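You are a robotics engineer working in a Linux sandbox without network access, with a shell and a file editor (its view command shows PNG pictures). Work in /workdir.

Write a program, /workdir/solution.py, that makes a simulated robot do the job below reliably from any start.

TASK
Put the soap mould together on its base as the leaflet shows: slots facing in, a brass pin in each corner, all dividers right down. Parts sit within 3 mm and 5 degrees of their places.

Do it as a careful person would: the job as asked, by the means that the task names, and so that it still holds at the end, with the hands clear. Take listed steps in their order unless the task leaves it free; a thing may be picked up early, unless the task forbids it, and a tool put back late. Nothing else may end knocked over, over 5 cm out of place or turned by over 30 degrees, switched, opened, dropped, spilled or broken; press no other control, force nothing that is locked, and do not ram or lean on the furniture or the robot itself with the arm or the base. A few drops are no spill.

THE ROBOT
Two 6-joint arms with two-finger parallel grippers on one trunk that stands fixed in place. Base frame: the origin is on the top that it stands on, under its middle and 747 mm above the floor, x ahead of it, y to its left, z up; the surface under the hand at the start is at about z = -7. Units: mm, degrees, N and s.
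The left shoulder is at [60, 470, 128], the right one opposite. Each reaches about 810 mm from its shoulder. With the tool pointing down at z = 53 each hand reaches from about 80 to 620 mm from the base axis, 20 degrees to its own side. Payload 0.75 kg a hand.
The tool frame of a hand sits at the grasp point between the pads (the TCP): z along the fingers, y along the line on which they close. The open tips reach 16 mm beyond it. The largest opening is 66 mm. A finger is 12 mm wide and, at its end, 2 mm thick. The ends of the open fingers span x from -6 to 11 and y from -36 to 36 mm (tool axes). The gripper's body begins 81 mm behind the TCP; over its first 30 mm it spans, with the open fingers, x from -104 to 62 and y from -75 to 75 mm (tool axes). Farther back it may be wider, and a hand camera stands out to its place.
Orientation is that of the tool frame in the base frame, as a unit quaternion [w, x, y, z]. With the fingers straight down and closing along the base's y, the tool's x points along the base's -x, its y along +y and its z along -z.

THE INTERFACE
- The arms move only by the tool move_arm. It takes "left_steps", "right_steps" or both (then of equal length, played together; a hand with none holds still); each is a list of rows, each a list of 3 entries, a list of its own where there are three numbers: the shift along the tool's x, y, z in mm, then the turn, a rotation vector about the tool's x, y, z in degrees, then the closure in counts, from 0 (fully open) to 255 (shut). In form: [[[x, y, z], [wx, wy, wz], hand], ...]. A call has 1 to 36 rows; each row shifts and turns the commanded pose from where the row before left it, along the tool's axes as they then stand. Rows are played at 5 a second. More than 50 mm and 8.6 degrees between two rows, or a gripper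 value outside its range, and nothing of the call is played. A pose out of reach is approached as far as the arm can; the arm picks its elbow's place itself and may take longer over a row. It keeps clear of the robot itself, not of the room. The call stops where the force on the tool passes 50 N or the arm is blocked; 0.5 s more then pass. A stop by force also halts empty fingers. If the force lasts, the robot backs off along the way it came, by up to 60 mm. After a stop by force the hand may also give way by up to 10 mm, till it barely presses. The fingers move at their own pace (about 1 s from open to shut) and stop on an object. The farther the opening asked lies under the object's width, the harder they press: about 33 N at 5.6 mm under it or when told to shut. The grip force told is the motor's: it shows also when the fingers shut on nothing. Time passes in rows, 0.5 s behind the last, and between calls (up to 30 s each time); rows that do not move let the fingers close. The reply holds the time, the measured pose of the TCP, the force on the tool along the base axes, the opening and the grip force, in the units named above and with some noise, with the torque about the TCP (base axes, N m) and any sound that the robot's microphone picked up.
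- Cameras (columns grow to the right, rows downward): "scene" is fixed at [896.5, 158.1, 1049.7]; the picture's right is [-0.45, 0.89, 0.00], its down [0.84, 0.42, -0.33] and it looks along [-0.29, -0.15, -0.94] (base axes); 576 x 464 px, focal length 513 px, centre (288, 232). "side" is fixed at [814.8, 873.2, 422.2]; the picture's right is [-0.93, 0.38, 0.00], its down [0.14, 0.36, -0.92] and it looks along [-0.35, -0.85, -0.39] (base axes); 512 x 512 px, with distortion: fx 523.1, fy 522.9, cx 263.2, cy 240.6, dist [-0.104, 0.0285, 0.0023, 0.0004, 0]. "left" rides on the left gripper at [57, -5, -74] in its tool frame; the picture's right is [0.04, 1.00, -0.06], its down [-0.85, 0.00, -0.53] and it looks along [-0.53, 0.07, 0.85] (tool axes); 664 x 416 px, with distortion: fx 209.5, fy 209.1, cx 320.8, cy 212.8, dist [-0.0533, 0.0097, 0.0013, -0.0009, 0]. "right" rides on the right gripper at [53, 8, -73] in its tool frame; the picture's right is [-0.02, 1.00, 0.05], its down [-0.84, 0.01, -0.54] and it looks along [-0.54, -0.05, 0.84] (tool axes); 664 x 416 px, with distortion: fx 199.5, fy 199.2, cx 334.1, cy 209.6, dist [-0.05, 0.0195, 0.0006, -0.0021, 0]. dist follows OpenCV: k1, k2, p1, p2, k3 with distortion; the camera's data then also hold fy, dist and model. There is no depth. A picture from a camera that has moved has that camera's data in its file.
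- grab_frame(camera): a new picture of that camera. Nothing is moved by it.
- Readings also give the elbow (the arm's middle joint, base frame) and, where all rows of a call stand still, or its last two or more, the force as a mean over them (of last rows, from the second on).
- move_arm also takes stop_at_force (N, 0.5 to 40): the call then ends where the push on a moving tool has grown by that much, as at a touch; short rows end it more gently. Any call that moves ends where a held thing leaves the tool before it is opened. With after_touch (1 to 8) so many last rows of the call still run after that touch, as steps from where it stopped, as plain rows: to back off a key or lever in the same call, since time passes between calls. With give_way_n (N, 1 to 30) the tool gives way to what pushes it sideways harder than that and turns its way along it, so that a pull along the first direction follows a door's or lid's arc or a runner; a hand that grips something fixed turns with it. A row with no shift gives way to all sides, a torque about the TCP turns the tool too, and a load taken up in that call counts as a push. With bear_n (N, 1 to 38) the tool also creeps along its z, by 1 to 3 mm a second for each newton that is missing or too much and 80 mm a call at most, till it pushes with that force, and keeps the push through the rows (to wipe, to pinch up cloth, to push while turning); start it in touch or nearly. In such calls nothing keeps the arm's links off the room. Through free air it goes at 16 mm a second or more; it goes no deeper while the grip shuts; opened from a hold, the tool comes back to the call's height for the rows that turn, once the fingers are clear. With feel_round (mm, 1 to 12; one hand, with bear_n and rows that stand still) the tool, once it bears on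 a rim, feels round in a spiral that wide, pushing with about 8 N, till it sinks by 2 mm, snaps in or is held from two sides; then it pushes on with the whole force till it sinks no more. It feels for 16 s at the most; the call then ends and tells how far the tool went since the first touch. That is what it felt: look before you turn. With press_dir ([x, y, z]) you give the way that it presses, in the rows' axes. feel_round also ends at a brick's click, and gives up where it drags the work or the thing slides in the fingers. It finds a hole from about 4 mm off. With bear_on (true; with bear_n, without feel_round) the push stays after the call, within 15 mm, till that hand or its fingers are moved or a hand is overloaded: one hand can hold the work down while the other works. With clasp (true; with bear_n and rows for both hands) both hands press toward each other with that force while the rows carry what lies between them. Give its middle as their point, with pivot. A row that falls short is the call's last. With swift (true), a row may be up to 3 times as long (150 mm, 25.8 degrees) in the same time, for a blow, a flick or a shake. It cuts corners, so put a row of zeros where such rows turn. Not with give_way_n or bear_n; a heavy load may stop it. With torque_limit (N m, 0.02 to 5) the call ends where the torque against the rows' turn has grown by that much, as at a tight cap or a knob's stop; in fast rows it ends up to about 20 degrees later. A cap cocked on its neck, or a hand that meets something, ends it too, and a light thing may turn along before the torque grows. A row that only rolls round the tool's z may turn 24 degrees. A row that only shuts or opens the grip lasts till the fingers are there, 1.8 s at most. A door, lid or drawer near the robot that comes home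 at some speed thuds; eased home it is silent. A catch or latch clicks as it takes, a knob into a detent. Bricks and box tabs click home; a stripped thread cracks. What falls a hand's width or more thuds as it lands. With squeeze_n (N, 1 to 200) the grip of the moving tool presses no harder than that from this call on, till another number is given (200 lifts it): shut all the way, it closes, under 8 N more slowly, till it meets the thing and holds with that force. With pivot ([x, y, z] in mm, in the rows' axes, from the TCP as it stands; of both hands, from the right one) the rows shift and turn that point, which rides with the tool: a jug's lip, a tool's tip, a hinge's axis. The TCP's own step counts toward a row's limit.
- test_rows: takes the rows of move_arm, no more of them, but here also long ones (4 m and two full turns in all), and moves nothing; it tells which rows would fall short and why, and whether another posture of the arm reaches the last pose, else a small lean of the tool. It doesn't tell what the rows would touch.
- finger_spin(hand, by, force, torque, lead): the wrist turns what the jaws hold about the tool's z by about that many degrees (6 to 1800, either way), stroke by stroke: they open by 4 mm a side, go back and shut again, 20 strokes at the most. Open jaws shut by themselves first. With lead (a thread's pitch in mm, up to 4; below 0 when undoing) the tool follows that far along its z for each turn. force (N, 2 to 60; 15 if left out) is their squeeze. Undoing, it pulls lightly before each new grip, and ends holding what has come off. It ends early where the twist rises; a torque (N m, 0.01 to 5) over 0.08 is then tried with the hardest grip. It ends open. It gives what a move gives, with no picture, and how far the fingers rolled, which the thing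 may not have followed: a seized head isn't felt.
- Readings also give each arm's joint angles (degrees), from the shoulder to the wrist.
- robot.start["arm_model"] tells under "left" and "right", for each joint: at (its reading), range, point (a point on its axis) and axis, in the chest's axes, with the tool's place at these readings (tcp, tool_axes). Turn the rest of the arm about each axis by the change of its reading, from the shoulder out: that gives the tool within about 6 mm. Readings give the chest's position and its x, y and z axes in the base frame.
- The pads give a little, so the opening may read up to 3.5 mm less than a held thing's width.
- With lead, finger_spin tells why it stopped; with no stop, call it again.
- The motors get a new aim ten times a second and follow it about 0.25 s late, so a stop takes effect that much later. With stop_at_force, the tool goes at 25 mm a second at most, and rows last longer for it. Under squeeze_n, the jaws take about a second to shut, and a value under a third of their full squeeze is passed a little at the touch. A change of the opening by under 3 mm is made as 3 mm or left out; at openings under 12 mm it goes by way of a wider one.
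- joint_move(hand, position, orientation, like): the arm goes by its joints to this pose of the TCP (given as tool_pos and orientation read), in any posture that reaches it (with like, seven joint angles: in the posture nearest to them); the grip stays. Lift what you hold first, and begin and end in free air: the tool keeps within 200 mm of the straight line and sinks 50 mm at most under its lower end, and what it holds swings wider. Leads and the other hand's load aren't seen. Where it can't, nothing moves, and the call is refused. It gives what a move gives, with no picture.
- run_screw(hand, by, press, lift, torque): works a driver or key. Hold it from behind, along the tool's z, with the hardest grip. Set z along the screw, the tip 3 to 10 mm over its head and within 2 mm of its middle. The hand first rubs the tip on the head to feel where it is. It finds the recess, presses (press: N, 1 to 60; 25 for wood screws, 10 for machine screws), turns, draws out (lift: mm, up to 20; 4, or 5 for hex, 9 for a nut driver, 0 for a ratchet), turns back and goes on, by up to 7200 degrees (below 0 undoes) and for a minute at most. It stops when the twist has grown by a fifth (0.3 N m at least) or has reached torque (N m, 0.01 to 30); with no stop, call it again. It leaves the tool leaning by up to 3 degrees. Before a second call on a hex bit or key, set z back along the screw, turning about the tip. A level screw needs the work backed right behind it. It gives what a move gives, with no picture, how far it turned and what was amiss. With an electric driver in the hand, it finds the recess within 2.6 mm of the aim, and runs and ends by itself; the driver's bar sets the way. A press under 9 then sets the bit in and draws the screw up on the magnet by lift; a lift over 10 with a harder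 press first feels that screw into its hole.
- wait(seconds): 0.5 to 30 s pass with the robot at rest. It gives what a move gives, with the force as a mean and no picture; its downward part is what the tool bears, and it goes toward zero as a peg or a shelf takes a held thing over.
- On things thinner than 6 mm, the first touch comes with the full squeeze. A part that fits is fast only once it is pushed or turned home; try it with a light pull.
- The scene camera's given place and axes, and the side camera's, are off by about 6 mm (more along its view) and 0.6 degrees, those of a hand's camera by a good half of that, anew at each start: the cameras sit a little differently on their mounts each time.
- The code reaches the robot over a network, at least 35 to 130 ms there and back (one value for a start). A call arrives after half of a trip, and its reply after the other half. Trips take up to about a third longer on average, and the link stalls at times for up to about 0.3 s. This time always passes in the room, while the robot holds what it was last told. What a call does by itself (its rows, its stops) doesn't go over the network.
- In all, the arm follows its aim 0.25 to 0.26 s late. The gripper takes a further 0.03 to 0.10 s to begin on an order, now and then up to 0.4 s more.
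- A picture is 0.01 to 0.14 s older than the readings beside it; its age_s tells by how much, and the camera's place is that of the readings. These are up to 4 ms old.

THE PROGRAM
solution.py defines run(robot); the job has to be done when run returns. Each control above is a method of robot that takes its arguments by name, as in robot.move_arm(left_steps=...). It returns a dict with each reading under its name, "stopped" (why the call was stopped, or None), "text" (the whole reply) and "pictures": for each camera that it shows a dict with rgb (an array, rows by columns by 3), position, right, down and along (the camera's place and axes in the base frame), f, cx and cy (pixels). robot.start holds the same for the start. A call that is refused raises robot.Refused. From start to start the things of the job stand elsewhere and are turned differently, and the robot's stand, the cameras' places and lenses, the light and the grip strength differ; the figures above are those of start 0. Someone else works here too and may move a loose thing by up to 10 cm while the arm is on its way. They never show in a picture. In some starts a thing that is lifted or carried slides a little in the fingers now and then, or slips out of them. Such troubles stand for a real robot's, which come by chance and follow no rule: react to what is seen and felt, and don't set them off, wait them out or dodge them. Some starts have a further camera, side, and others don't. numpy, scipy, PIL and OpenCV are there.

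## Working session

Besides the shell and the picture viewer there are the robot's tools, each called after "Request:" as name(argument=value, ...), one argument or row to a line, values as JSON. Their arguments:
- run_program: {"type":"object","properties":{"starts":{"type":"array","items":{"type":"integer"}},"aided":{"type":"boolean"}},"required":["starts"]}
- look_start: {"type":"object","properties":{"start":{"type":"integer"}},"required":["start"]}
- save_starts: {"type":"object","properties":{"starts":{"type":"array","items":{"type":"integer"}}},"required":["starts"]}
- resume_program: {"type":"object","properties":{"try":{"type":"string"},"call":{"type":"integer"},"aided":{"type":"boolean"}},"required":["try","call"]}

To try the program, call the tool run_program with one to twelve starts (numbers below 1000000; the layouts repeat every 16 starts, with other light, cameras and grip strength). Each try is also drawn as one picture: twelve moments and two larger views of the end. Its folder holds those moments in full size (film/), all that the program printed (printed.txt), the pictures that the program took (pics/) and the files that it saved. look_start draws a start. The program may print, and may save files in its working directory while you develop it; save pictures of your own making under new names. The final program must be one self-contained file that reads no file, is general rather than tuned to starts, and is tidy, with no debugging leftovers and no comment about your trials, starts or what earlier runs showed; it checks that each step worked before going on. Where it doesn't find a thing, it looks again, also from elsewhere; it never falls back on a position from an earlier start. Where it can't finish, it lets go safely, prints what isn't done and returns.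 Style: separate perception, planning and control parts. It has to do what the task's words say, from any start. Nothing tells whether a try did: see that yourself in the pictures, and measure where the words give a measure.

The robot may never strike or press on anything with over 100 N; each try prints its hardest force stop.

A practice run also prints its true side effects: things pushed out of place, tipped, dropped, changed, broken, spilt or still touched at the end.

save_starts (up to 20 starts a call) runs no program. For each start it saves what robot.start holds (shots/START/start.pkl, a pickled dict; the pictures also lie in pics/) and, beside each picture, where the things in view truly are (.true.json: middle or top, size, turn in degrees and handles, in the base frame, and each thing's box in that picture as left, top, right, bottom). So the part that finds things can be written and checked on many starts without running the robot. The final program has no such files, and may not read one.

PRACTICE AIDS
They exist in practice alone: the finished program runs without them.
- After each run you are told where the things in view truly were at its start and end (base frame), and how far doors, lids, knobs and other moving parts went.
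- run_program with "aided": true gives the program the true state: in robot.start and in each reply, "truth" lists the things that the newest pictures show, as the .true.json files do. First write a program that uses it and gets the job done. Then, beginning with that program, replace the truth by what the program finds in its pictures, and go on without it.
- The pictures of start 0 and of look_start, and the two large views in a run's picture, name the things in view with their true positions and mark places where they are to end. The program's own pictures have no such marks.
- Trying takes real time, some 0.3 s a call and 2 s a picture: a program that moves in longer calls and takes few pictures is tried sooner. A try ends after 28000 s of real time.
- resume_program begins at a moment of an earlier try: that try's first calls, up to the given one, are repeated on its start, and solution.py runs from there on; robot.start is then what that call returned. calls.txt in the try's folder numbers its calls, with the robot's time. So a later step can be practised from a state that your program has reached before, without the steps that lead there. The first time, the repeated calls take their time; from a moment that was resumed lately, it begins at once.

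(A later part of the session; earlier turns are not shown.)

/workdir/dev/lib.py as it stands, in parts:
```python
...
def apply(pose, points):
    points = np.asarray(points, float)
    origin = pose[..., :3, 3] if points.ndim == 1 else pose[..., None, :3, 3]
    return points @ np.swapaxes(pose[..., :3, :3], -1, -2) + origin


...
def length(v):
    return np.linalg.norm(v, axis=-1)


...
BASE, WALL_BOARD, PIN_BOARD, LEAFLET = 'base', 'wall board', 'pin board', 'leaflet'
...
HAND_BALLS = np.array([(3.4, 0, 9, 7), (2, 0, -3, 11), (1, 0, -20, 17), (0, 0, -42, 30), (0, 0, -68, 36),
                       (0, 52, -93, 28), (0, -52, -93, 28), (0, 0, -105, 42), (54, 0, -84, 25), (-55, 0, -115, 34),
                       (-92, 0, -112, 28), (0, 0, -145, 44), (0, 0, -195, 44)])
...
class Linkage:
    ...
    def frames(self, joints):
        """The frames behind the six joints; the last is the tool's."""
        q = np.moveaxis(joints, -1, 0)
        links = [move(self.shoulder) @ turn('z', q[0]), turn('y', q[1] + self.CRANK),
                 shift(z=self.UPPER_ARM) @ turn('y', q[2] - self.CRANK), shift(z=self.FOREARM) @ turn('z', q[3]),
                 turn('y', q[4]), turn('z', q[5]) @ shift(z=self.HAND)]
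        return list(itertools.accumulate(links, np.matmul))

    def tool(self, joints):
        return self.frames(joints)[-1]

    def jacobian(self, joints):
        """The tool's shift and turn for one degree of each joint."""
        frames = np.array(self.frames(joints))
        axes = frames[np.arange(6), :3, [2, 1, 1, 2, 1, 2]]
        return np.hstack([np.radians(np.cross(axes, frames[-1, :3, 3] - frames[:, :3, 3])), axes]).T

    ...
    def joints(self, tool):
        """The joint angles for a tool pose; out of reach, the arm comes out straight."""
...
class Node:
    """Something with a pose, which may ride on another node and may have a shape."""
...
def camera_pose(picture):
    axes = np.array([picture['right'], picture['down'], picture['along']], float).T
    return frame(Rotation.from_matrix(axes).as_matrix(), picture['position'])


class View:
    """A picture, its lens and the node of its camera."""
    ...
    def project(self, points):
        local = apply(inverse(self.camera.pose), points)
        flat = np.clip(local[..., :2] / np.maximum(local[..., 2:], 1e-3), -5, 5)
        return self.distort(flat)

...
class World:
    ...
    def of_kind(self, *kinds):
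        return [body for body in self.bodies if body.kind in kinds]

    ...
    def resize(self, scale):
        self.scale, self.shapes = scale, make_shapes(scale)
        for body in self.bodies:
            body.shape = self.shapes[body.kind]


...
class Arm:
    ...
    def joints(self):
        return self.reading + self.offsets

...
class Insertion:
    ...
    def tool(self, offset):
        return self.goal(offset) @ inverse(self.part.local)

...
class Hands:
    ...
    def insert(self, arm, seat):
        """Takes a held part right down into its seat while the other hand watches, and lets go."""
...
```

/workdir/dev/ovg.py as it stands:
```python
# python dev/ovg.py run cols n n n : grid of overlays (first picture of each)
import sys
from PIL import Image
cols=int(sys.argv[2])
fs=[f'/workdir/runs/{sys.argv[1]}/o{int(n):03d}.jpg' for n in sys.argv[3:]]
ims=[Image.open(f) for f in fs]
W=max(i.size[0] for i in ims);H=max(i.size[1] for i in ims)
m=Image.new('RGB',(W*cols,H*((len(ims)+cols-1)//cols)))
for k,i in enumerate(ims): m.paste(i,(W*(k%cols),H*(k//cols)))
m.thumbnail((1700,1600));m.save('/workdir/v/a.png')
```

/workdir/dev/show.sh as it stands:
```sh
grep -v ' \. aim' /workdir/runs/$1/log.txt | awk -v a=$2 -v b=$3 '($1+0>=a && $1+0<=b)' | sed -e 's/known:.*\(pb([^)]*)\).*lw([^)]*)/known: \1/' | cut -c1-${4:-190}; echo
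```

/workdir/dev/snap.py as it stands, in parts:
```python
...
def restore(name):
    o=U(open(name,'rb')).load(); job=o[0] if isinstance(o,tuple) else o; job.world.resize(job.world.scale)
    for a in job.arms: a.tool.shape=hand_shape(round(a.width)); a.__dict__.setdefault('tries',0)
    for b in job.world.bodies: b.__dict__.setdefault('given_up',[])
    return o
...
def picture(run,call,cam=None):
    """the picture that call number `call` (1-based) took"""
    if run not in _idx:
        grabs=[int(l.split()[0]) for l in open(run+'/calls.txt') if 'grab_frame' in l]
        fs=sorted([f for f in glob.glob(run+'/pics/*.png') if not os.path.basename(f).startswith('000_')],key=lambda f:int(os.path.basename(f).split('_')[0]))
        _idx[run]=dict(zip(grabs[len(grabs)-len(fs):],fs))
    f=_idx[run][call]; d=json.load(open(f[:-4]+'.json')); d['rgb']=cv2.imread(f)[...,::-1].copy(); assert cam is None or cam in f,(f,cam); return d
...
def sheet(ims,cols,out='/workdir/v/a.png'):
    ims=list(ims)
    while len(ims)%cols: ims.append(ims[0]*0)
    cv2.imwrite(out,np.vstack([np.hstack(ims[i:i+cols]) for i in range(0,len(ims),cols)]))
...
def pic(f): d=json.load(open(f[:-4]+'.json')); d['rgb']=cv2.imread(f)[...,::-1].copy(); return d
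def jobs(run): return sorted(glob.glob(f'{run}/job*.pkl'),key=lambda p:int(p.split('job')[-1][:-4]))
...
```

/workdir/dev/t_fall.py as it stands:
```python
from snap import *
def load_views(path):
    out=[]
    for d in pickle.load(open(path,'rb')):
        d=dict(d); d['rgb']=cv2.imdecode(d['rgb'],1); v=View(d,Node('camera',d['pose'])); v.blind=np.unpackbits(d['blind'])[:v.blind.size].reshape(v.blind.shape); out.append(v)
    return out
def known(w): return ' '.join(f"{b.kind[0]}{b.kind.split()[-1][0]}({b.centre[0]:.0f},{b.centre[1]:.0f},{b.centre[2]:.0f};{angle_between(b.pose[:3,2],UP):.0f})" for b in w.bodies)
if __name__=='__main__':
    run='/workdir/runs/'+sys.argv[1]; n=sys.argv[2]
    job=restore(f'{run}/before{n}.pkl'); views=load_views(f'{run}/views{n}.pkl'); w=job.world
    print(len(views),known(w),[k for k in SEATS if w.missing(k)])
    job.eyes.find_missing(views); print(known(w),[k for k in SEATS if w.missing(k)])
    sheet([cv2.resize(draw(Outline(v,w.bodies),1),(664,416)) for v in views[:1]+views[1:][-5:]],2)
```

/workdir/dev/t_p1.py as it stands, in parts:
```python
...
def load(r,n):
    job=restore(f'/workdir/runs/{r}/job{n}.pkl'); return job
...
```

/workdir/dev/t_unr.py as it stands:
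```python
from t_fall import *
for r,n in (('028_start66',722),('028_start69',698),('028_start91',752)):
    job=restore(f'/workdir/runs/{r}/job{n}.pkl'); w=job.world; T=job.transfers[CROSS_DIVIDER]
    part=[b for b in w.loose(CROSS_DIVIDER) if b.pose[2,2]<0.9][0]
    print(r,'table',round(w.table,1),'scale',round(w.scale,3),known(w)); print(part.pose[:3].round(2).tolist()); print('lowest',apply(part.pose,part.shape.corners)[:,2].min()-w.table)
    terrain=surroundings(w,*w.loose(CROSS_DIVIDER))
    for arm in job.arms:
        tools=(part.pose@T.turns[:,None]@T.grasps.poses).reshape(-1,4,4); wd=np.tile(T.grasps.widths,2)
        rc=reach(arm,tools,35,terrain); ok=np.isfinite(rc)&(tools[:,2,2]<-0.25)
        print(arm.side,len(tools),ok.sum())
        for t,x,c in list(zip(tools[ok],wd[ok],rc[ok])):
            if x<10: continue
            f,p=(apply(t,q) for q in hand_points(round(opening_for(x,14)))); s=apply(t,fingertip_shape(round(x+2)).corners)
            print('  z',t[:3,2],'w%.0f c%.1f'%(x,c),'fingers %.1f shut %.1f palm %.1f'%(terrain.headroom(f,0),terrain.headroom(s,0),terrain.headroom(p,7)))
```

View /workdir/v/a.png

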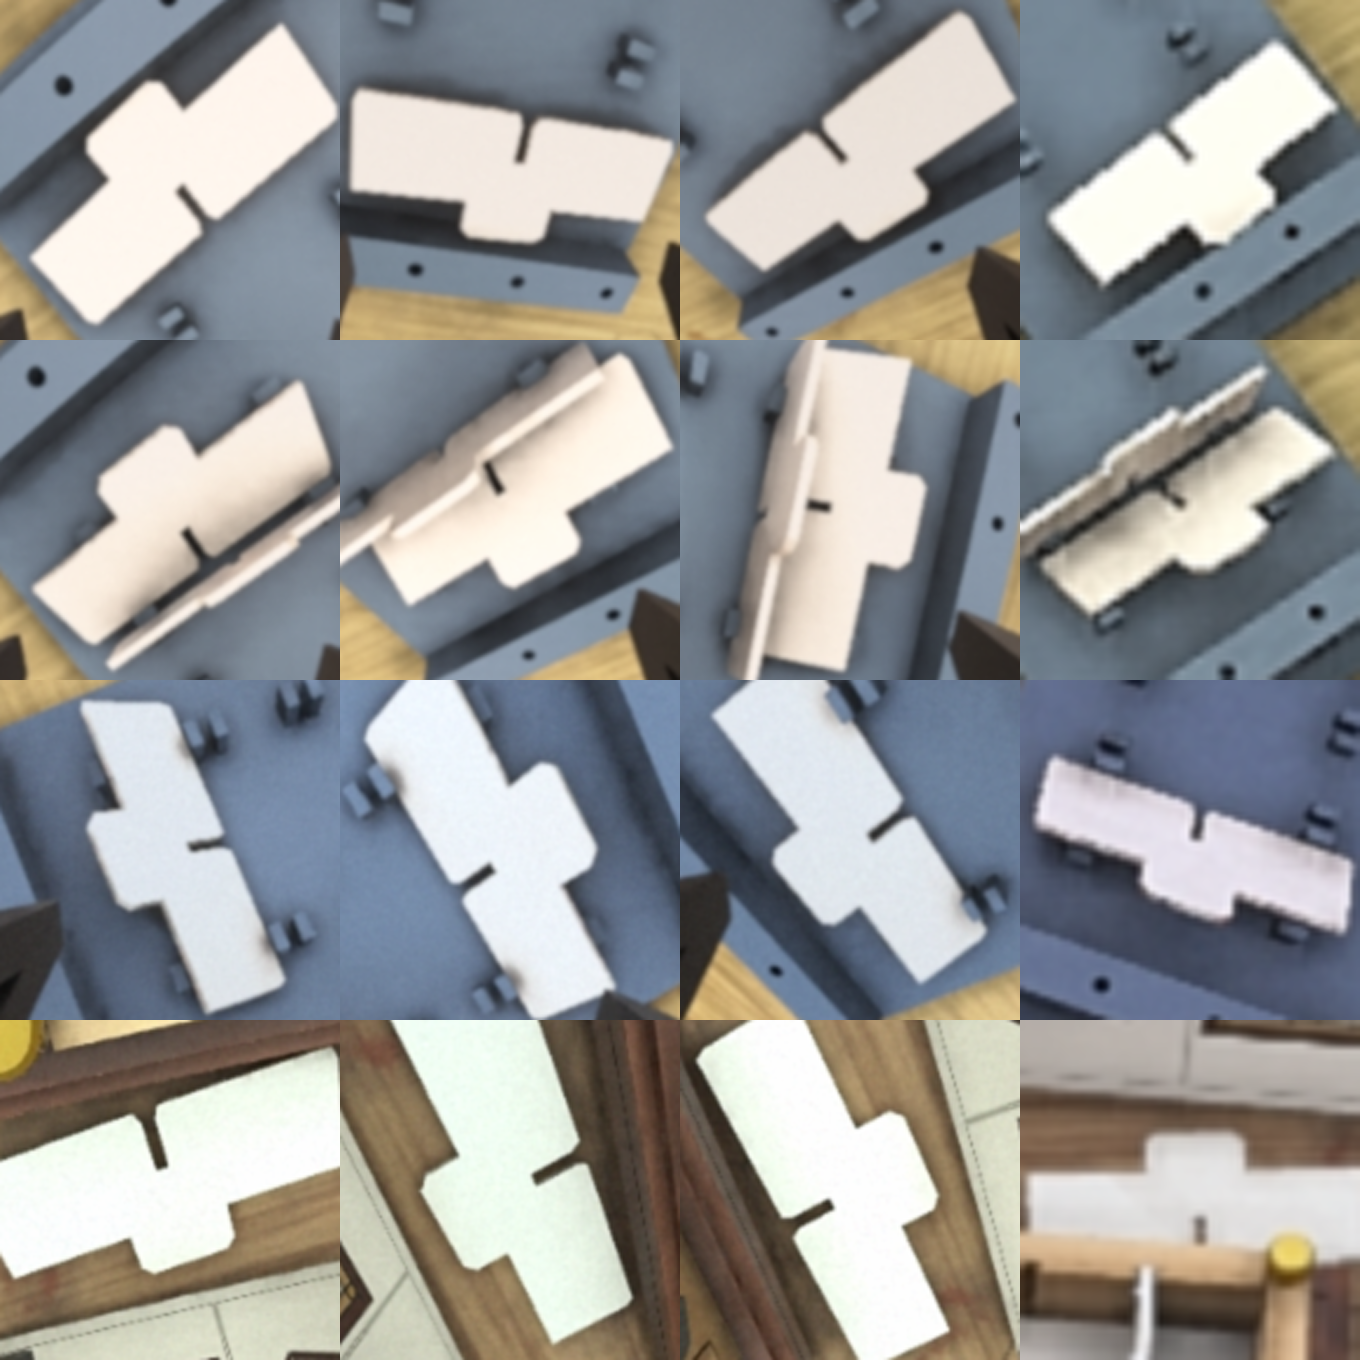

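```bash
cd /workdir/dev; export OMP_NUM_THREADS=1 OPENBLAS_NUM_THREADS=1; sed -i 's/T=job.transfers\[CROSS_DIVIDER\]/T=Transfers(CROSS_DIVIDER,w,job.arms)/; s/,known(w)); print(part.pose\[:3\].round(2).tolist());/);/' t_unr.py; python t_unr.py 2>&1 | awk 'NR%2==0 || !/^  z/' | head -50; cd ..; grep -h 'left the tool\|slipped out' runs/02[3-8]_start*/log.txt /dev/null -H | grep TROUBLE | cut -c1-120
```

```text
028_start66 table -2.4 scale 1.066
lowest 1.4567304740059293
left 232 24
  z [-0.2 -0.9 -0.4] w43 c0.0 fingers -15.7 shut -1.0 palm -47.1
  z [-0.1 -0.7 -0.7] w43 c0.0 fingers -7.7 shut -0.3 palm -9.5
  z [-0.1 -0.4 -0.9] w43 c0.0 fingers -8.2 shut 1.0 palm 9.1
  z [ 0.0 -0.0 -1.0] w43 c0.0 fingers -15.9 shut 2.8 palm -1.2
  z [-0.1 -0.7 -0.7] w43 c0.0 fingers -50.6 shut -10.9 palm -39.0
  z [-0.1 -0.4 -0.9] w43 c0.0 fingers -31.1 shut 0.9 palm -12.7
  z [-0.1 -0.4 -0.9] w43 c0.0 fingers -31.8 shut 0.9 palm -16.7
  z [-0.1 -0.7 -0.7] w43 c0.0 fingers -48.3 shut -15.6 palm -40.0
  z [ 0.0 -0.0 -1.0] w43 c0.0 fingers -15.3 shut 2.8 palm -1.2
  z [-0.1 -0.4 -0.9] w43 c0.0 fingers -9.0 shut 1.0 palm 6.6
  z [-0.1 -0.7 -0.7] w43 c0.0 fingers -11.0 shut -0.3 palm -6.3
  z [-0.2 -0.9 -0.4] w43 c0.0 fingers -21.0 shut -1.0 palm -63.8
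right 232 20
  z [ 0.1  0.4 -0.9] w43 c0.0 fingers -29.5 shut 1.0 palm -0.8
  z [ 0.2  0.7 -0.7] w43 c0.0 fingers -53.9 shut -10.9 palm -24.2
  z [ 0.0 -0.0 -1.0] w43 c0.0 fingers -35.3 shut 2.6 palm 14.4
  z [ 0.1  0.4 -0.9] w43 c0.0 fingers -47.3 shut 0.8 palm -3.8
  z [ 0.2  0.7 -0.7] w43 c0.3 fingers -61.8 shut -52.9 palm -32.9
  z [ 0.2  0.7 -0.7] w43 c0.3 fingers -65.1 shut -57.7 palm -37.6
  z [ 0.1  0.4 -0.9] w43 c0.0 fingers -47.8 shut -39.2 palm -6.3
  z [ 0.0 -0.0 -1.0] w43 c0.3 fingers -37.6 shut 2.6 palm 13.9
  z [ 0.2  0.7 -0.7] w43 c0.1 fingers -53.9 shut -15.7 palm -31.9
  z [ 0.1  0.4 -0.9] w43 c0.1 fingers -31.7 shut 1.0 palm -1.7
028_start69 table -3.3 scale 0.975
lowest 13.454969466291635
left 236 44
  z [ 0.4  0.7 -0.6] w39 c0.1 fingers -17.6 shut -0.7 palm 26.8
  z [ 0.5  0.3 -0.8] w39 c0.0 fingers -15.7 shut -13.1 palm 48.3
  z [ 0.5 -0.1 -0.9] w39 c0.0 fingers -11.3 shut -11.6 palm 46.6
  z [ 0.4 -0.4 -0.8] w39 c0.0 fingers -10.5 shut -9.9 palm 46.9
  z [ 0.3 -0.7 -0.6] w39 c0.0 fingers -9.4 shut -8.4 palm 16.3
  z [ 0.4  0.7 -0.6] w39 c0.1 fingers -3.6 shut -0.3 palm 15.3
  z [ 0.5  0.3 -0.8] w39 c0.0 fingers -8.9 shut -9.5 palm 43.5
  z [ 0.5 -0.1 -0.9] w39 c0.0 fingers -10.9 shut -11.2 palm 47.2
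  z [ 0.4 -0.4 -0.8] w39 c0.0 fingers -12.9 shut 0.9 palm 46.6
  z [ 0.3 -0.7 -0.6] w39 c0.0 fingers -14.5 shut -0.3 palm 16.7
  z [ 0.1 -0.9 -0.4] w39 c0.0 fingers -19.4 shut -6.6 palm -33.9
  z [ 0.1 -0.9 -0.4] w39 c0.7 fingers -17.9 shut -1.2 palm -5.8
  z [ 0.3 -0.7 -0.6] w39 c0.1 fingers -14.3 shut -0.3 palm 28.1
  z [ 0.4 -0.4 -0.8] w39 c0.0 fingers -13.1 shut 0.9 palm 48.8
  z [ 0.5 -0.1 -0.9] w39 c0.0 fingers -11.7 shut -11.2 palm 47.2
  z [ 0.5  0.3 -0.8] w39 c0.0 fingers -2.4 shut -9.5 palm 45.4
  z [ 0.4  0.7 -0.6] w39 c0.0 fingers -3.6 shut -0.3 palm 15.2
  z [ 0.3 -0.7 -0.6] w39 c0.0 fingers -9.1 shut -8.4 palm 10.0
  z [ 0.4 -0.4 -0.8] w39 c0.0 fingers -10.7 shut -9.9 palm 37.7
  z [ 0.5 -0.1 -0.9] w39 c0.0 fingers -11.3 shut -11.6 palm 57.7
  z [ 0.5  0.3 -0.8] w39 c0.0 fingers -15.7 shut -13.1 palm 46.3
runs/023_start22/log.txt:1879  3254    TROUBLE the left arm stopped: stopped in row 7 (left hand): the held thing left t
runs/025_start33/log.txt: 374   694    TROUBLE the left arm stopped: stopped in row 7 (left hand): the held thing left t
runs/025_start40/log.txt: 287   588    TROUBLE the right arm stopped: stopped in row 8 (right hand): the held thing left
runs/026_start45/log.txt:  71   198    TROUBLE the right arm stopped: stopped in row 9 (right hand): the held thing left
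runs/026_start45/log.txt: 128   308    TROUBLE the right arm stopped: stopped in row 9 (right hand): the held thing left
runs/027_start61/log.txt: 277   555    TROUBLE the left arm stopped: stopped in row 6 (left hand): the held thing left t
runs/028_start66/log.txt:  99   246    TROUBLE the right arm stopped: stopped in row 9 (right hand): the held thing left
runs/028_start69/log.txt: 109   266    TROUBLE the right arm stopped: stopped in row 10 (right hand): the held thing lef
runs/028_start69/log.txt: 234   498    TROUBLE the right arm stopped: stopped in row 9 (right hand): the held thing left
runs/028_start91/log.txt: 767  1371    TROUBLE the left arm stopped: stopped in row 3 (left hand): the held thing left t
```

```bash
cd /workdir; bash dev/show.sh 028_start60 405 470 220; sed -n 436,449p runs/028_start60/calls.txt | cut -c1-250
```

```text
 405   789   PRESS_HOME
 406   793    press -4.00 moved [0.3 -0.4 -0.4]
 408   793    o072 ev 0.61 0.78 d [0.8 -0.4 -1.4 -0.0 -0.0 -0.0] r 1 2 rel [1.4 -2.7 -0.5 -0.0 -0.1 0.0]
 412   797   o073 ev 0.61 0.76 d [-0.5 2.5 -0.4 0.0 -0.0 -0.0] r 1 2 rel [0.9 0.5 -0.9 0.0 -0.0 0.0]
 413   803 FETCH pin
 413   803  PICK cost 0.5
 413   803   PICK left pin@[577.8 466.0 -0.4] g(pad[3.5 0.0 14.7] z[-1.0 0.0 -0.0] x[-0.0 0.0 1.0] w5.9)
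 415   816    o074 ev 0.68 0.37 d [-0.1 0.3 0.1 -0.2 -0.3 1.8] r 1
 417   818    o075 ev 0.60 0.41 d [0.1 0.1 0.0 -0.0 -0.0 0.2] r 1
 419   820    TAKE pin@[577.8 466.4 -0.3] g(pad[3.5 0.0 14.7] z[-1.0 0.0 -0.0] x[-0.0 0.0 1.0] w5.9)
 420   822      width 5.10 inhand [0.0 0.0 0.4 0.0 -0.4 0.0]
 422   824    o076 ev 0.76 0.79 d [-0.4 0.1 0.5 0.0 2.1 0.0] r 1
 422   824 DELIVER left
 422   824  PUT_DOWN left [257.2 250.0 -4.8]/-0/83
 424   840   o077 ev 0.77 0.70 d [0.0 0.1 0.8 0.1 -1.7 -0.3] r 1
 430   848   o078 ev 0.61 0.72 d [-0.4 0.0 0.0 -0.0 -0.0 -0.5] r 1
 430   848 FETCH pin
 430   848  PICK cost 0.8
 430   848   PICK left pin@[219.7 250.4 -0.1] g(pad[0.0 0.0 67.1] z[-0.8 0.0 -0.6] x[0.6 -0.0 -0.8] w19.0)
 433   860    o079 ev 0.77 0.59 d [1.1 -0.3 -0.1 -0.0 0.1 0.2] r 2
 435   862    o080 ev 0.60 0.54 d [-0.3 0.1 -0.0 0.0 0.1 -0.2] r 2
 439   867    TAKE pin@[220.5 250.2 -0.2] g(pad[0.0 0.0 67.1] z[-0.8 0.0 -0.6] x[0.6 -0.0 -0.8] w19.0)
 440   868     !! stopped in row 1 (left hand): the force on the tool passed its limit at 65 N (the readings are from after the stop); the commanded pose is now the measured one
 440   868     TROUBLE the left arm stopped: stopped in row 1 (left hand): the force on the tool passed its limit at 65 N (the readings are from after the stop); the commanded pose is now the measured one
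 442   872 TAKE_STOCK
 446   886  FOLLOW_STANDS 
 446   886    moved ev 0.54 0.68 0.73
 447   896  !! heard: thud
 452   906  FIND_MISSING 
 452   906  o081 missing ['pin']
 459   923  FIND_MISSING 
 459   923  o082 missing ['pin']
 465   941  FIND_MISSING 
 465   941  o083 missing ['pin']

436 863.1 s move_arm
437 864.3 s move_arm
438 865.5 s move_arm
439 867.1 s move_arm
440 867.9 s move_arm
441 870.0 s move_arm
442 872.2 s move_arm
443 880.1 s move_arm
444 884.7 s move_arm
445 886.5 s move_arm
446 886.6 s grab_frame
447 896.0 s move_arm
448 896.1 s grab_frame
449 902.9 s move_arm
```

```bash
cd /workdir; awk '$1>=430 && $1<=441' runs/028_start60/log.txt | cut -c1-220; cat dev/trace_body.py | cut -c1-260
```

```text
 430   848   o078 ev 0.61 0.72 d [-0.4 0.0 0.0 -0.0 -0.0 -0.5] r 1
 430   848 FETCH pin
 430   848  PICK cost 0.8
 430   848   PICK left pin@[219.7 250.4 -0.1] g(pad[0.0 0.0 67.1] z[-0.8 0.0 -0.6] x[0.6 -0.0 -0.8] w19.0)
 433   860    o079 ev 0.77 0.59 d [1.1 -0.3 -0.1 -0.0 0.1 0.2] r 2
 435   862    o080 ev 0.60 0.54 d [-0.3 0.1 -0.0 0.0 0.1 -0.2] r 2
 439   867    TAKE pin@[220.5 250.2 -0.2] g(pad[0.0 0.0 67.1] z[-0.8 0.0 -0.6] x[0.6 -0.0 -0.8] w19.0)
 440   868     !! stopped in row 1 (left hand): the force on the tool passed its limit at 65 N (the readings are from after the stop); the commanded pose is now the measured one
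 440   868     TROUBLE the left arm stopped: stopped in row 1 (left hand): the force on the tool passed its limit at 65 N (the readings are from after the stop); the commanded pose is now the measured one
# dev tracing: wraps the program's classes; writes log.txt, overlays oNNN.jpg and snapshots sNNN.pkl
import pickle,time,traceback,functools
np.set_printoptions(precision=1,suppress=True,linewidth=250,floatmode='fixed')
_S=dict(n=0,calls=0,clock=0,truth=None,job=None,seat=None,depth=0,outl=None); _LOG=open('log.txt','w')
def _f(v): return '['+' '.join(f'{x:.1f}' for x in np.ravel(v))+']'
def _log(*a): print(f"{_S['calls']:4d} {_S['clock']:5.0f}"+' '*_S['depth'],*[_f(x) if isinstance(x,(np.ndarray,tuple)) else f'{x:.2f}' if isinstance(x,(float,np.floating)) else x for x in a],file=_LOG,flush=True)
def _draw(o,sc=2):
    v=o.view; im=cv2.resize(v.rgb[...,::-1].astype(np.uint8),None,fx=sc,fy=sc,interpolation=cv2.INTER_CUBIC)
    if len(o):
        sp=o.support(); px,_=o.update()
        for p,s in zip(px,sp): cv2.circle(im,tuple(((p+.5)*sc*16-8).astype(int).tolist()),16,(0,255,0) if s>.5 else (255,0,255),-1,cv2.LINE_AA,4)
    return im
class _Robot:
    def __init__(s,r): s.r=r; s.start=r.start; s.Refused=r.Refused
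    def __getattr__(s,name):
        if name.startswith('__'): raise AttributeError(name)
        def call(**k):
            r=getattr(s.r,name)(**k); _S['calls']+=1; _S['clock']=r.get('clock',_S['clock'])
            if r.get('truth'): _S['truth']=r['truth']
            if name=='grab_frame': _S.setdefault('pics',[]).append(r['pictures'][k['camera']])
            else:
                odd=[l for l in r['text'].split('\n') if any(w in l.lower() for w in('sound','heard','thud','click','stopped','short'))]
                if odd: _log('!!',' | '.join(odd)[:300])
            return r
        return call
class _P(pickle.Pickler):
    def persistent_id(s,o):
        if isinstance(o,_Robot): return 'robot'
        if isinstance(o,Transfers): return 'transfers'
        if isinstance(o,Shape): return 'shape'
    def reducer_override(s,o):
        if isinstance(o,type) and globals().get(o.__name__) is o and o.__name__ in('Node','Body','Arm','World','Seat','Eyes','Hands','Job','Linkage','Grasps','Freedom'): return eval,(f"__import__('sys')._classes['{o.__name__}']",)
        return NotImplemented
class _U(pickle.Unpickler):
    def persistent_load(s,i): return _S.get('robot') if i=='robot' else None
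def _save(name,obj):
    try: _P(open(name,'wb')).dump(obj)
    except Exception as e: _log('save failed',repr(e))
def _restore(name):
    import sys; sys._classes=globals(); o=_U(open(name,'rb')).load(); job=o[0] if isinstance(o,tuple) else o; job.world.resize(job.world.scale)
    for a in job.arms: a.tool.shape=hand_shape(round(a.width)); a.__dict__.setdefault('tries',0)
    for b in job.world.bodies: b.__dict__.setdefault('given_up',[])
    return o
def _short(x):
    if isinstance(x,Arm): return x.side
    if isinstance(x,Seat): _S['seat']=x; return f'seat({x.kind} {x.place[0]:.0f},{x.place[1]:.0f})'
    if isinstance(x,Node): return f'{x.kind}@{_f(x.centre)}'
    if isinstance(x,Grasps): return f'g(pad{_f(apply(x.poses,PAD))} z{_f(x.poses[:3,2])} x{_f(x.poses[:3,0])} w{x.widths:.1f})'
    if isinstance(x,np.ndarray) and x.shape[-2:]==(4,4): x=x.reshape(-1,4,4)[-1]; return f'{_f(x[:3,3])}/{heading(x):.0f}/{angle_between(x[:3,2],UP):.0f}'
    if isinstance(x,np.ndarray): return _f(x)
    if isinstance(x,tuple) and hasattr(x,'cost'): return f'cost {x.cost:.1f}'
    return str(x)[:30] if isinstance(x,(str,int,float)) else ''
def _wrap(cls,name,after=None,before=None):
    if not hasattr(cls,name): return
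    f=getattr(cls,name)
    def g(self,*a,**k):
        if before: before(self,*a)
        _log(name.upper(),*map(_short,a)); _S['depth']+=1
        try: r=f(self,*a,**k)
        except Trouble as e:
            if not hasattr(e,'told'): e.told=1; _log('TROUBLE',e)
            raise
        finally: _S['depth']-=1
        if after: after(self,r,*a)
        return r
    setattr(cls,name,g)
_w0,_o0=Eyes.watch,Eyes.outlines
def _outl(self,*a): _S['outl']=r=_o0(self,*a); return r
def _watch(self,arms,anchors,subject,*a,**k):
    _S['n']+=1; n=_S['n']; _S['pics']=[]; l0=subject.node.local; _save(f's{n:03d}.pkl',(_S['job'],arms,anchors,subject,a,k,_S['calls'])); r=_w0(self,arms,anchors,subject,*a,**k)
    cv2.imwrite(f'o{n:03d}.jpg',np.hstack([_draw(o) for o in _S['outl']])); b=subject.node; s=_S['seat']
    rel=('rel',to_twist(s.relative(b))) if s is not None and s.kind==b.kind and length(s.relative(b)[:2,3])<15 else ()
    _log(f'o{n:03d}',f'ev {r[0]:.2f} {r[1]:.2f} d',to_twist(inverse(subject.offset)@inverse(l0)@b.local@subject.offset),'r',*[round(length((x.tool.pose-x.tool.local)[:3,3])) for x in arms],*rel); return r
Eyes.watch,Eyes.outlines=_watch,_outl
def _state(job,*a): _log('  known:',' '.join(f"{b.kind[0]}{b.kind.split()[-1][0]}({b.centre[0]:.0f},{b.centre[1]:.0f},{b.centre[2]:.0f};{angle_between(b.pose[:3,2],UP):.0f})" for b in job.world.bodies))
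def _sheet(self,r,views):
    _S['n']+=1; ims=[cv2.resize(_draw(Outline(v,self.world.bodies),1),(664,416)) for v in views[:1]+views[1:][-5:]]; ims+=[ims[0]*0]*(6-len(ims))
    cv2.imwrite(f"o{_S['n']:03d}.jpg",np.vstack([np.hstack(ims[:3]),np.hstack(ims[3:])])); _log(f"o{_S['n']:03d} missing",[k for k in SEATS if self.world.missing(k)])
def _fits(ss): return ' '.join(s.kind[0]+s.kind.split()[-1][0]+(_f(s.misfit(s.occupant)) if s.occupant else '-') for s in ss)
def _chk(job,*a): _save(f"job{_S['calls']}.pkl",job)
for _n in('pick','hand_over','insert','put_down','drag','push_down'): _wrap(Hands,_n)
_wrap(Hands,'post_watcher',lambda s,r,w,seat,*a:_log('  dist',[round(length((x.tool.pose@x.mount)[:3,3]-seat.pose[:3,3])) for x in r],'q',w.joints))
_wrap(Job,'survey',_state); _wrap(Job,'take_stock',_state,_chk); _wrap(Job,'fetch',None,_chk); _wrap(Job,'deliver',None,_chk); _wrap(Job,'pick'); _wrap(Job,'repair',None,_chk); _wrap(Job,'inspect',lambda j,r,ss:_log('  fit',_fits(ss)),_chk); _wrap(Eyes,'follow
_wrap(BaseMover,'best_pose',lambda m,r:_log('  home',_short(m.home),'target',_short(r),m.costs(np.array([m.home,r]))))
_wrap(Arm,'take',lambda a,r,p,g:_log('  width',a.width,'inhand',to_twist(p.local@g.poses)))
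_p0=Arm.press
def _press(self,f,*a,**k): z=self.tool.pose[:3,3]; _p0(self,f,*a,**k); _log('press',np.min(np.array(f)[:,2]),'moved',self.tool.pose[:3,3]-z)
Arm.press=_press
_wrap(Insertion,'scrape')
for _n in('enter','work_down','press_home'): _wrap(Insertion,_n,lambda s,r,*a:None if r else _log('  failed'),lambda s,*a:_S.update(ins=s))
_s0=Arm.slide
def _slide(self,pose,*a,**k):
    _s0(self,pose,*a,**k); i=_S.get('ins')
    if i is not None and i.part is self.load:
        I=inverse(i.seat.pose); g=to_twist(I@pose@i.part.local); t=to_twist(I@i.part.pose); _log('. aim',g[:3],'err',t-g)
Arm.slide=_slide
_f0=Arm.follow; _J=[]
def _follow(self,path,learning=.35):
    r0,w0,d0=self.reading,self.way,self.drift; _f0(self,path,learning); _J.append((self.side,_S['calls'],learning,len(path),self.load.kind if self.load else '',r0,w0,d0,np.array(path[-1])-self.offsets,self.way,self.command,self.reading))
Arm.follow=_follow
_fm=Eyes.find_missing
def _fm2(self,views):
    pickle.dump([dict(rgb=v.raw,f=v.focal[0],fy=v.focal[1],cx=v.middle[0]+.5,cy=v.middle[1]+.5,dist=v.lens,pose=v.camera.pose,blind=np.packbits(v.blind)) for v in views],open(f"views{_S['calls']}.pkl",'wb')); _save(f"before{_S['calls']}.pkl",_S['job']); _fm(se
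Eyes.find_missing=_fm2
_v0=View.__init__
def _vi(self,p,c): _v0(self,p,c); self.raw=cv2.imencode('.png',np.asarray(p['rgb'],np.uint8))[1]
View.__init__=_vi
MOST_SETBACKS=4
_i0=Job.__init__
def _init(self,robot):
    _S['job']=self
    if not robot.start.get('clock',0): _i0(self,robot)
    else:
        name=open('/workdir/dev/resume.txt').read().strip(); o=_restore(name); self.__dict__.update((o[0] if isinstance(o,tuple) else o).__dict__); self.transfers={k:Transfers(k,self.world,self.arms) for k in SEATS}
        _S['calls']=int(name.split('job')[-1][:-4]); Job.survey=lambda s:None
Job.__init__=_init
_run0=run
def run(robot):
    t=time.process_time(); _S['robot']=_Robot(robot)
    try: _run0(_S['robot'])
    except Exception: _log(traceback.format_exc()); print('CRASH',traceback.format_exc()[-300:])
    w=_S['job'].world; pickle.dump(_J,open('joints.pkl','wb'))
    if w.of_kind(BASE): _log('END cpu',round(time.process_time()-t),_fits(w.seats))
```

```bash
cd /workdir/dev; export OMP_NUM_THREADS=1 OPENBLAS_NUM_THREADS=1; cat > t_60.py <<'E'
from snap import *
J=pickle.load(open('/workdir/runs/028_start60/joints.pkl','rb'))
job=restore('/workdir/runs/028_start60/job430.pkl'); arm=job.arms[0]; w=job.world
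print('table',w.table,'offs',arm.offsets)
for side,c,l,n,ld,r0,w0,d0,t,way,cmd,rd in J:
    if 428<=c<=443 and side=='left':
        P=arm.linkage.tool(rd+arm.offsets); T=arm.linkage.tool(t+arm.offsets)
        print(c,n,'rd',rd,'tgt-rd',t-rd,'cmd-rd',cmd-rd,'pos',P[:3,3],'miss',(P-T)[:3,3],'z',P[:3,2])
        Jm=arm.linkage.jacobian(rd); Jm=np.vstack([np.degrees(Jm[:3])/1000,Jm[3:]])
        print('     force per Nm',length(np.linalg.inv(Jm.T)[:3].T))
E
python t_60.py; cd ..; python dev/ovg.py 028_start60 2 79 80; grep -h 'passed its limit' runs/02[3-8]_start*/log.txt -H | grep TROUBLE | cut -c1-170
```

```text
table -7.3509399466776895 offs [-0.1 -0.0  0.4  0.3 -0.6  2.3]
429 7 rd [-45.7   0.5 124.9  -6.5  59.9 -44.4] tgt-rd [-0.0  0.0 -0.1  0.1  0.0 -0.1] cmd-rd [-0.0 -1.9 -0.7  0.3  0.3 -0.2] pos [247.9 250.2  54.4] miss [-0.3  0.2 -0.2] z [-0.1 -0.0 -1.0]
     force per Nm [3.3 3.6 3.9 0.4 3.6 3.1]
432 48 rd [-85.9 -12.7 150.9  52.0  43.1  47.5] tgt-rd [ 0.4 -0.1 -0.0 -0.3 -0.3  0.8] cmd-rd [ 0.4 -0.1  0.0  0.1 -0.4  0.6] pos [182.1 251.6  44.0] miss [-0.4  0.1  0.1] z [ 0.5 -0.1 -0.8]
     force per Nm [5.2 5.0 3.5 4.6 4.2 6.7]
434 3 rd [-85.0  -8.5 152.2  56.9  39.4  41.8] tgt-rd [-0.2 -0.3  0.2  0.3 -0.0 -0.5] cmd-rd [ 0.2 -0.2  0.2  0.5 -0.3 -0.4] pos [184.2 252.7  24.9] miss [ 0.4 -0.3 -0.6] z [ 0.5 -0.1 -0.8]
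     force per Nm [5.2 5.2 3.5 5.8 3.9 7.5]
436 2 rd [-85.0  -8.0 152.7  58.3  38.3  40.1] tgt-rd [-0.1 -0.1 -0.1 -0.3  0.4  0.3] cmd-rd [-0.1 -0.1 -0.0  0.0  0.2  0.2] pos [183.2 252.4  21.7] miss [-0.4 -0.3 -1.0] z [ 0.5 -0.1 -0.8]
     force per Nm [5.2 5.2 3.5 6.2 3.8 7.8]
437 2 rd [-85.0  -8.5 152.6  57.6  38.5  41.2] tgt-rd [-0.0  0.3 -0.0  0.5  0.2 -0.8] cmd-rd [-0.1 -1.2 -0.6  0.3  0.5 -0.4] pos [182.7 252.5  23.3] miss [-0.8 -0.2  0.6] z [ 0.5 -0.1 -0.8]
     force per Nm [5.2 5.2 3.5 6.1 3.9 7.7]
438 2 rd [-85.2  -7.9 152.6  58.3  38.9  39.7] tgt-rd [ 0.1 -0.3  0.0 -0.2 -0.2  0.7] cmd-rd [ 0.1 -0.2 -0.5  0.1  0.1  0.4] pos [183.8 253.0  22.2] miss [ 0.2  0.3 -0.5] z [ 0.5 -0.1 -0.8]
     force per Nm [5.2 5.2 3.5 6.1 3.8 7.6]
439 4 rd [-85.4  -4.5 152.9  63.0  37.3  33.6] tgt-rd [ 0.3  0.9  0.0  0.7 -0.9 -0.3] cmd-rd [ 0.6  0.9  0.1  1.0 -1.0 -0.3] pos [184.1 250.1  11.0] miss [0.4 0.3 4.2] z [ 0.5 -0.1 -0.8]
     force per Nm [5.2 5.3 3.5 6.9 3.4 8.1]
441 6 rd [-85.8 -13.6 150.6  50.7  44.4  49.2] tgt-rd [ 0.2 -0.5  0.0  0.4 -0.3  0.6] cmd-rd [ 0.2 -2.0 -0.6  0.3 -0.1  1.0] pos [182.9 253.7  48.4] miss [-0.8  1.7 -2.3] z [ 0.5 -0.1 -0.8]
     force per Nm [5.2 5.0 3.5 4.3 4.2 6.5]
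runs/028_start60/log.txt: 440   868     TROUBLE the left arm stopped: stopped in row 1 (left hand): the force on the tool passed its limit at 65 N (the readings are from 
```

View /workdir/v/a.png

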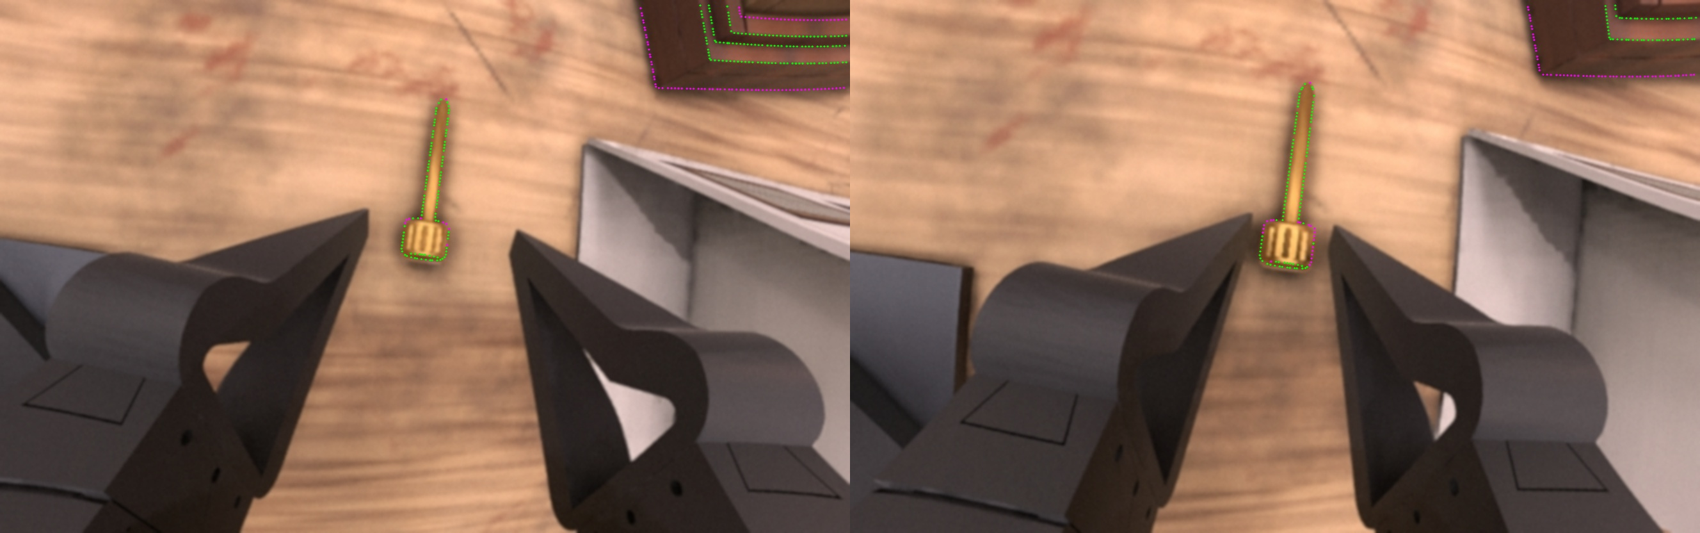

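```bash
cd /workdir; cd dev; cat > t_trunk.py <<'E'
from snap import *
ims=[]
for st,cam in ((0,'scene'),(0,'side')):
    d=pic(f'/workdir/start0/pics/000_{cam}.png') if st==0 else None
    f=glob.glob(f'/workdir/shots/{st}/pics/*{cam}.png')[0]; d=pic(f)
    v=View(d,Node('c',camera_pose(d))); im=cv2.resize(d['rgb'][...,::-1],None,fx=2,fy=2,interpolation=cv2.INTER_CUBIC)
    for p in [(25,262,45),(25,262,0),(40,200,0),(40,-200,0),(40,0,0),(40,400,0)]:
        c=(v.project(np.array(p,float))*2).astype(int); cv2.circle(im,tuple(c.tolist()),3,(0,0,255),-1)
    ims.append(cv2.resize(im,(900,int(900*im.shape[0]/im.shape[1])))[:700])
cv2.imwrite('/workdir/v/a.png',np.hstack(ims))
E
python t_trunk.py
```

```text
(no output)
```

View /workdir/v/a.png

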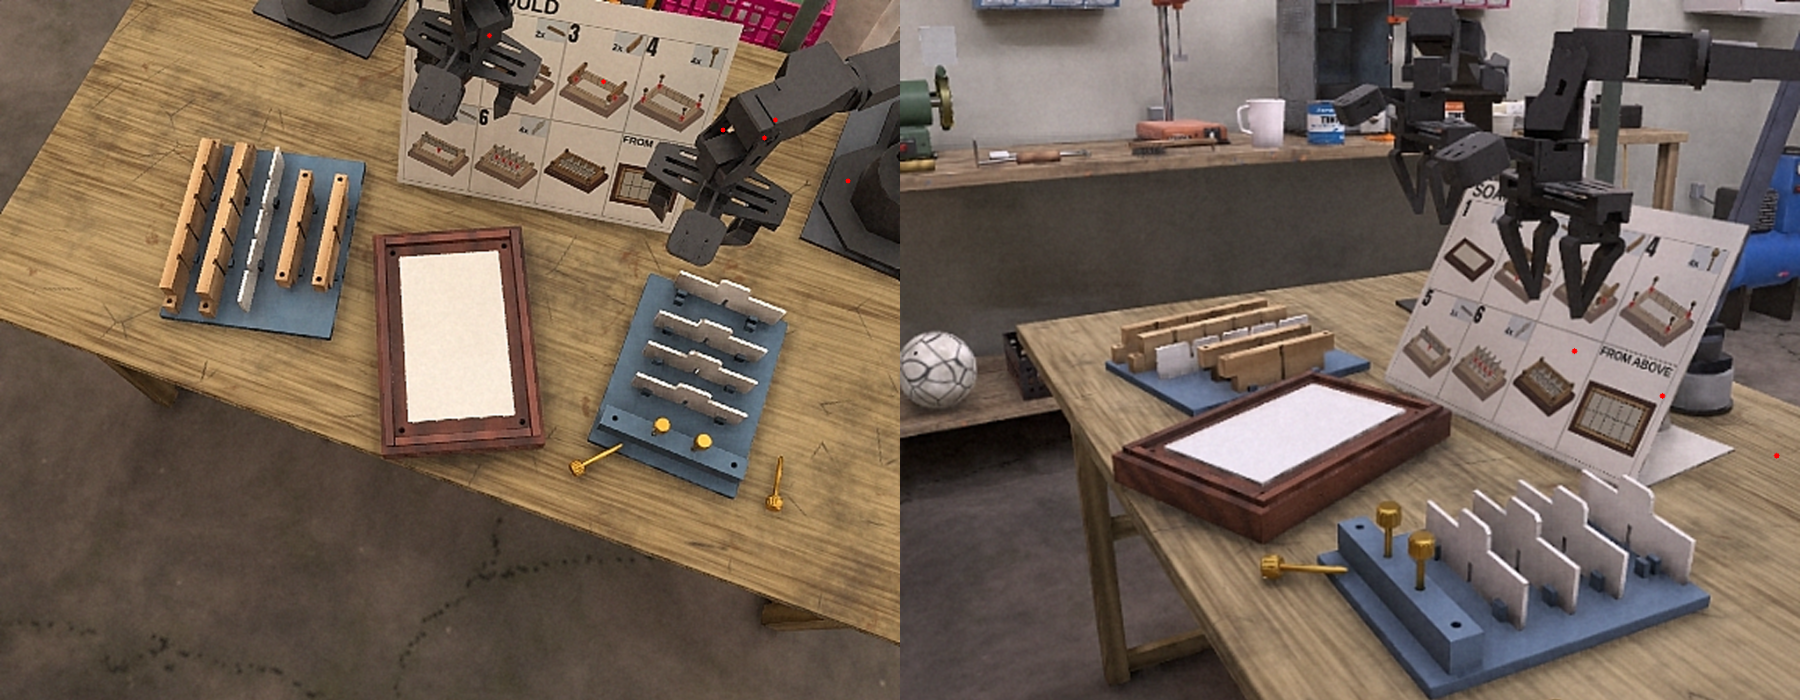

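```bash
cd /workdir/dev; export OMP_NUM_THREADS=1 OPENBLAS_NUM_THREADS=1; cat > t_60b.py <<'E'
from snap import *
run='/workdir/runs/028_start60'
J=pickle.load(open(run+'/joints.pkl','rb'))
job=restore(run+'/job430.pkl'); arm=job.arms[0]; w=job.world; L=w.of_kind(LEAFLET)[0]
print('leaflet',apply(L.pose,np.array([(-210,0,0),(210,0,0),(-210,135,265),(210,135,265)])).tolist())
L2=restore(jobs(run)[-1]).world.of_kind(LEAFLET)[0]; print('later',apply(L2.pose,np.array([(-210,0,0),(210,0,0)])))
rd=[j[-1] for j in J if j[1]==439][0]; q=rd+arm.offsets; T=arm.linkage.tool(q)
print(apply(T,HAND_BALLS[:,:3]).round().tolist()); print([f[:3,3].round().tolist() for f in arm.linkage.frames(q)])
E
python t_60b.py; ls ../runs/028_start60/film; sed -n 1,3p ../runs/028_start60/printed.txt; python - <<'E'
import cv2,glob,sys
sys.path.insert(0,'/workdir/dev')
from snap import *
run='/workdir/runs/028_start60'
sheet([cv2.resize(picture(run,c)['rgb'][...,::-1],None,fx=1.3,fy=1.3) for c in (424,430,433,435)],2)
E
```

```text
leaflet [[287.31799043178603, -242.3281395475359, -7.3509399466776895], [253.20631228757068, 176.28432253904066, -7.3509399466776895], [152.7639847611007, -253.29260752246225, 257.64906005332233], [118.65230661688537, 165.3198545641143, 257.64906005332233]]
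later [[ 287.5 -241.6   -7.4]
 [ 253.3  177.0   -7.4]]
[[192.0, 249.0, 5.0], [184.0, 251.0, 15.0], [174.0, 253.0, 28.0], [161.0, 256.0, 46.0], [147.0, 260.0, 67.0], [134.0, 212.0, 97.0], [132.0, 315.0, 78.0], [127.0, 265.0, 98.0], [183.0, 269.0, 109.0], [75.0, 260.0, 76.0], [46.0, 255.0, 54.0], [105.0, 271.0, 131.0], [77.0, 278.0, 172.0]]
[[60.0, 470.0, 128.0], [60.0, 470.0, 128.0], [63.0, 434.0, 432.0], [75.0, 279.0, 176.0], [75.0, 279.0, 176.0], [184.0, 250.0, 11.0]]
00_0s.png
01_30s.png
02_101s.png
03_143s.png
04_239s.png
05_387s.png
06_534s.png
07_820s.png
08_937s.png
09_1061s.png
10_1251s.png
11_1364s.png
Giving up: no pin is seen.
Not done: a pin is not in its place; a long divider is not in its place; a cross divider is not in its place; a cross divider is not in its place; a cross divider is not in its place; a cross divider is not in its place
```

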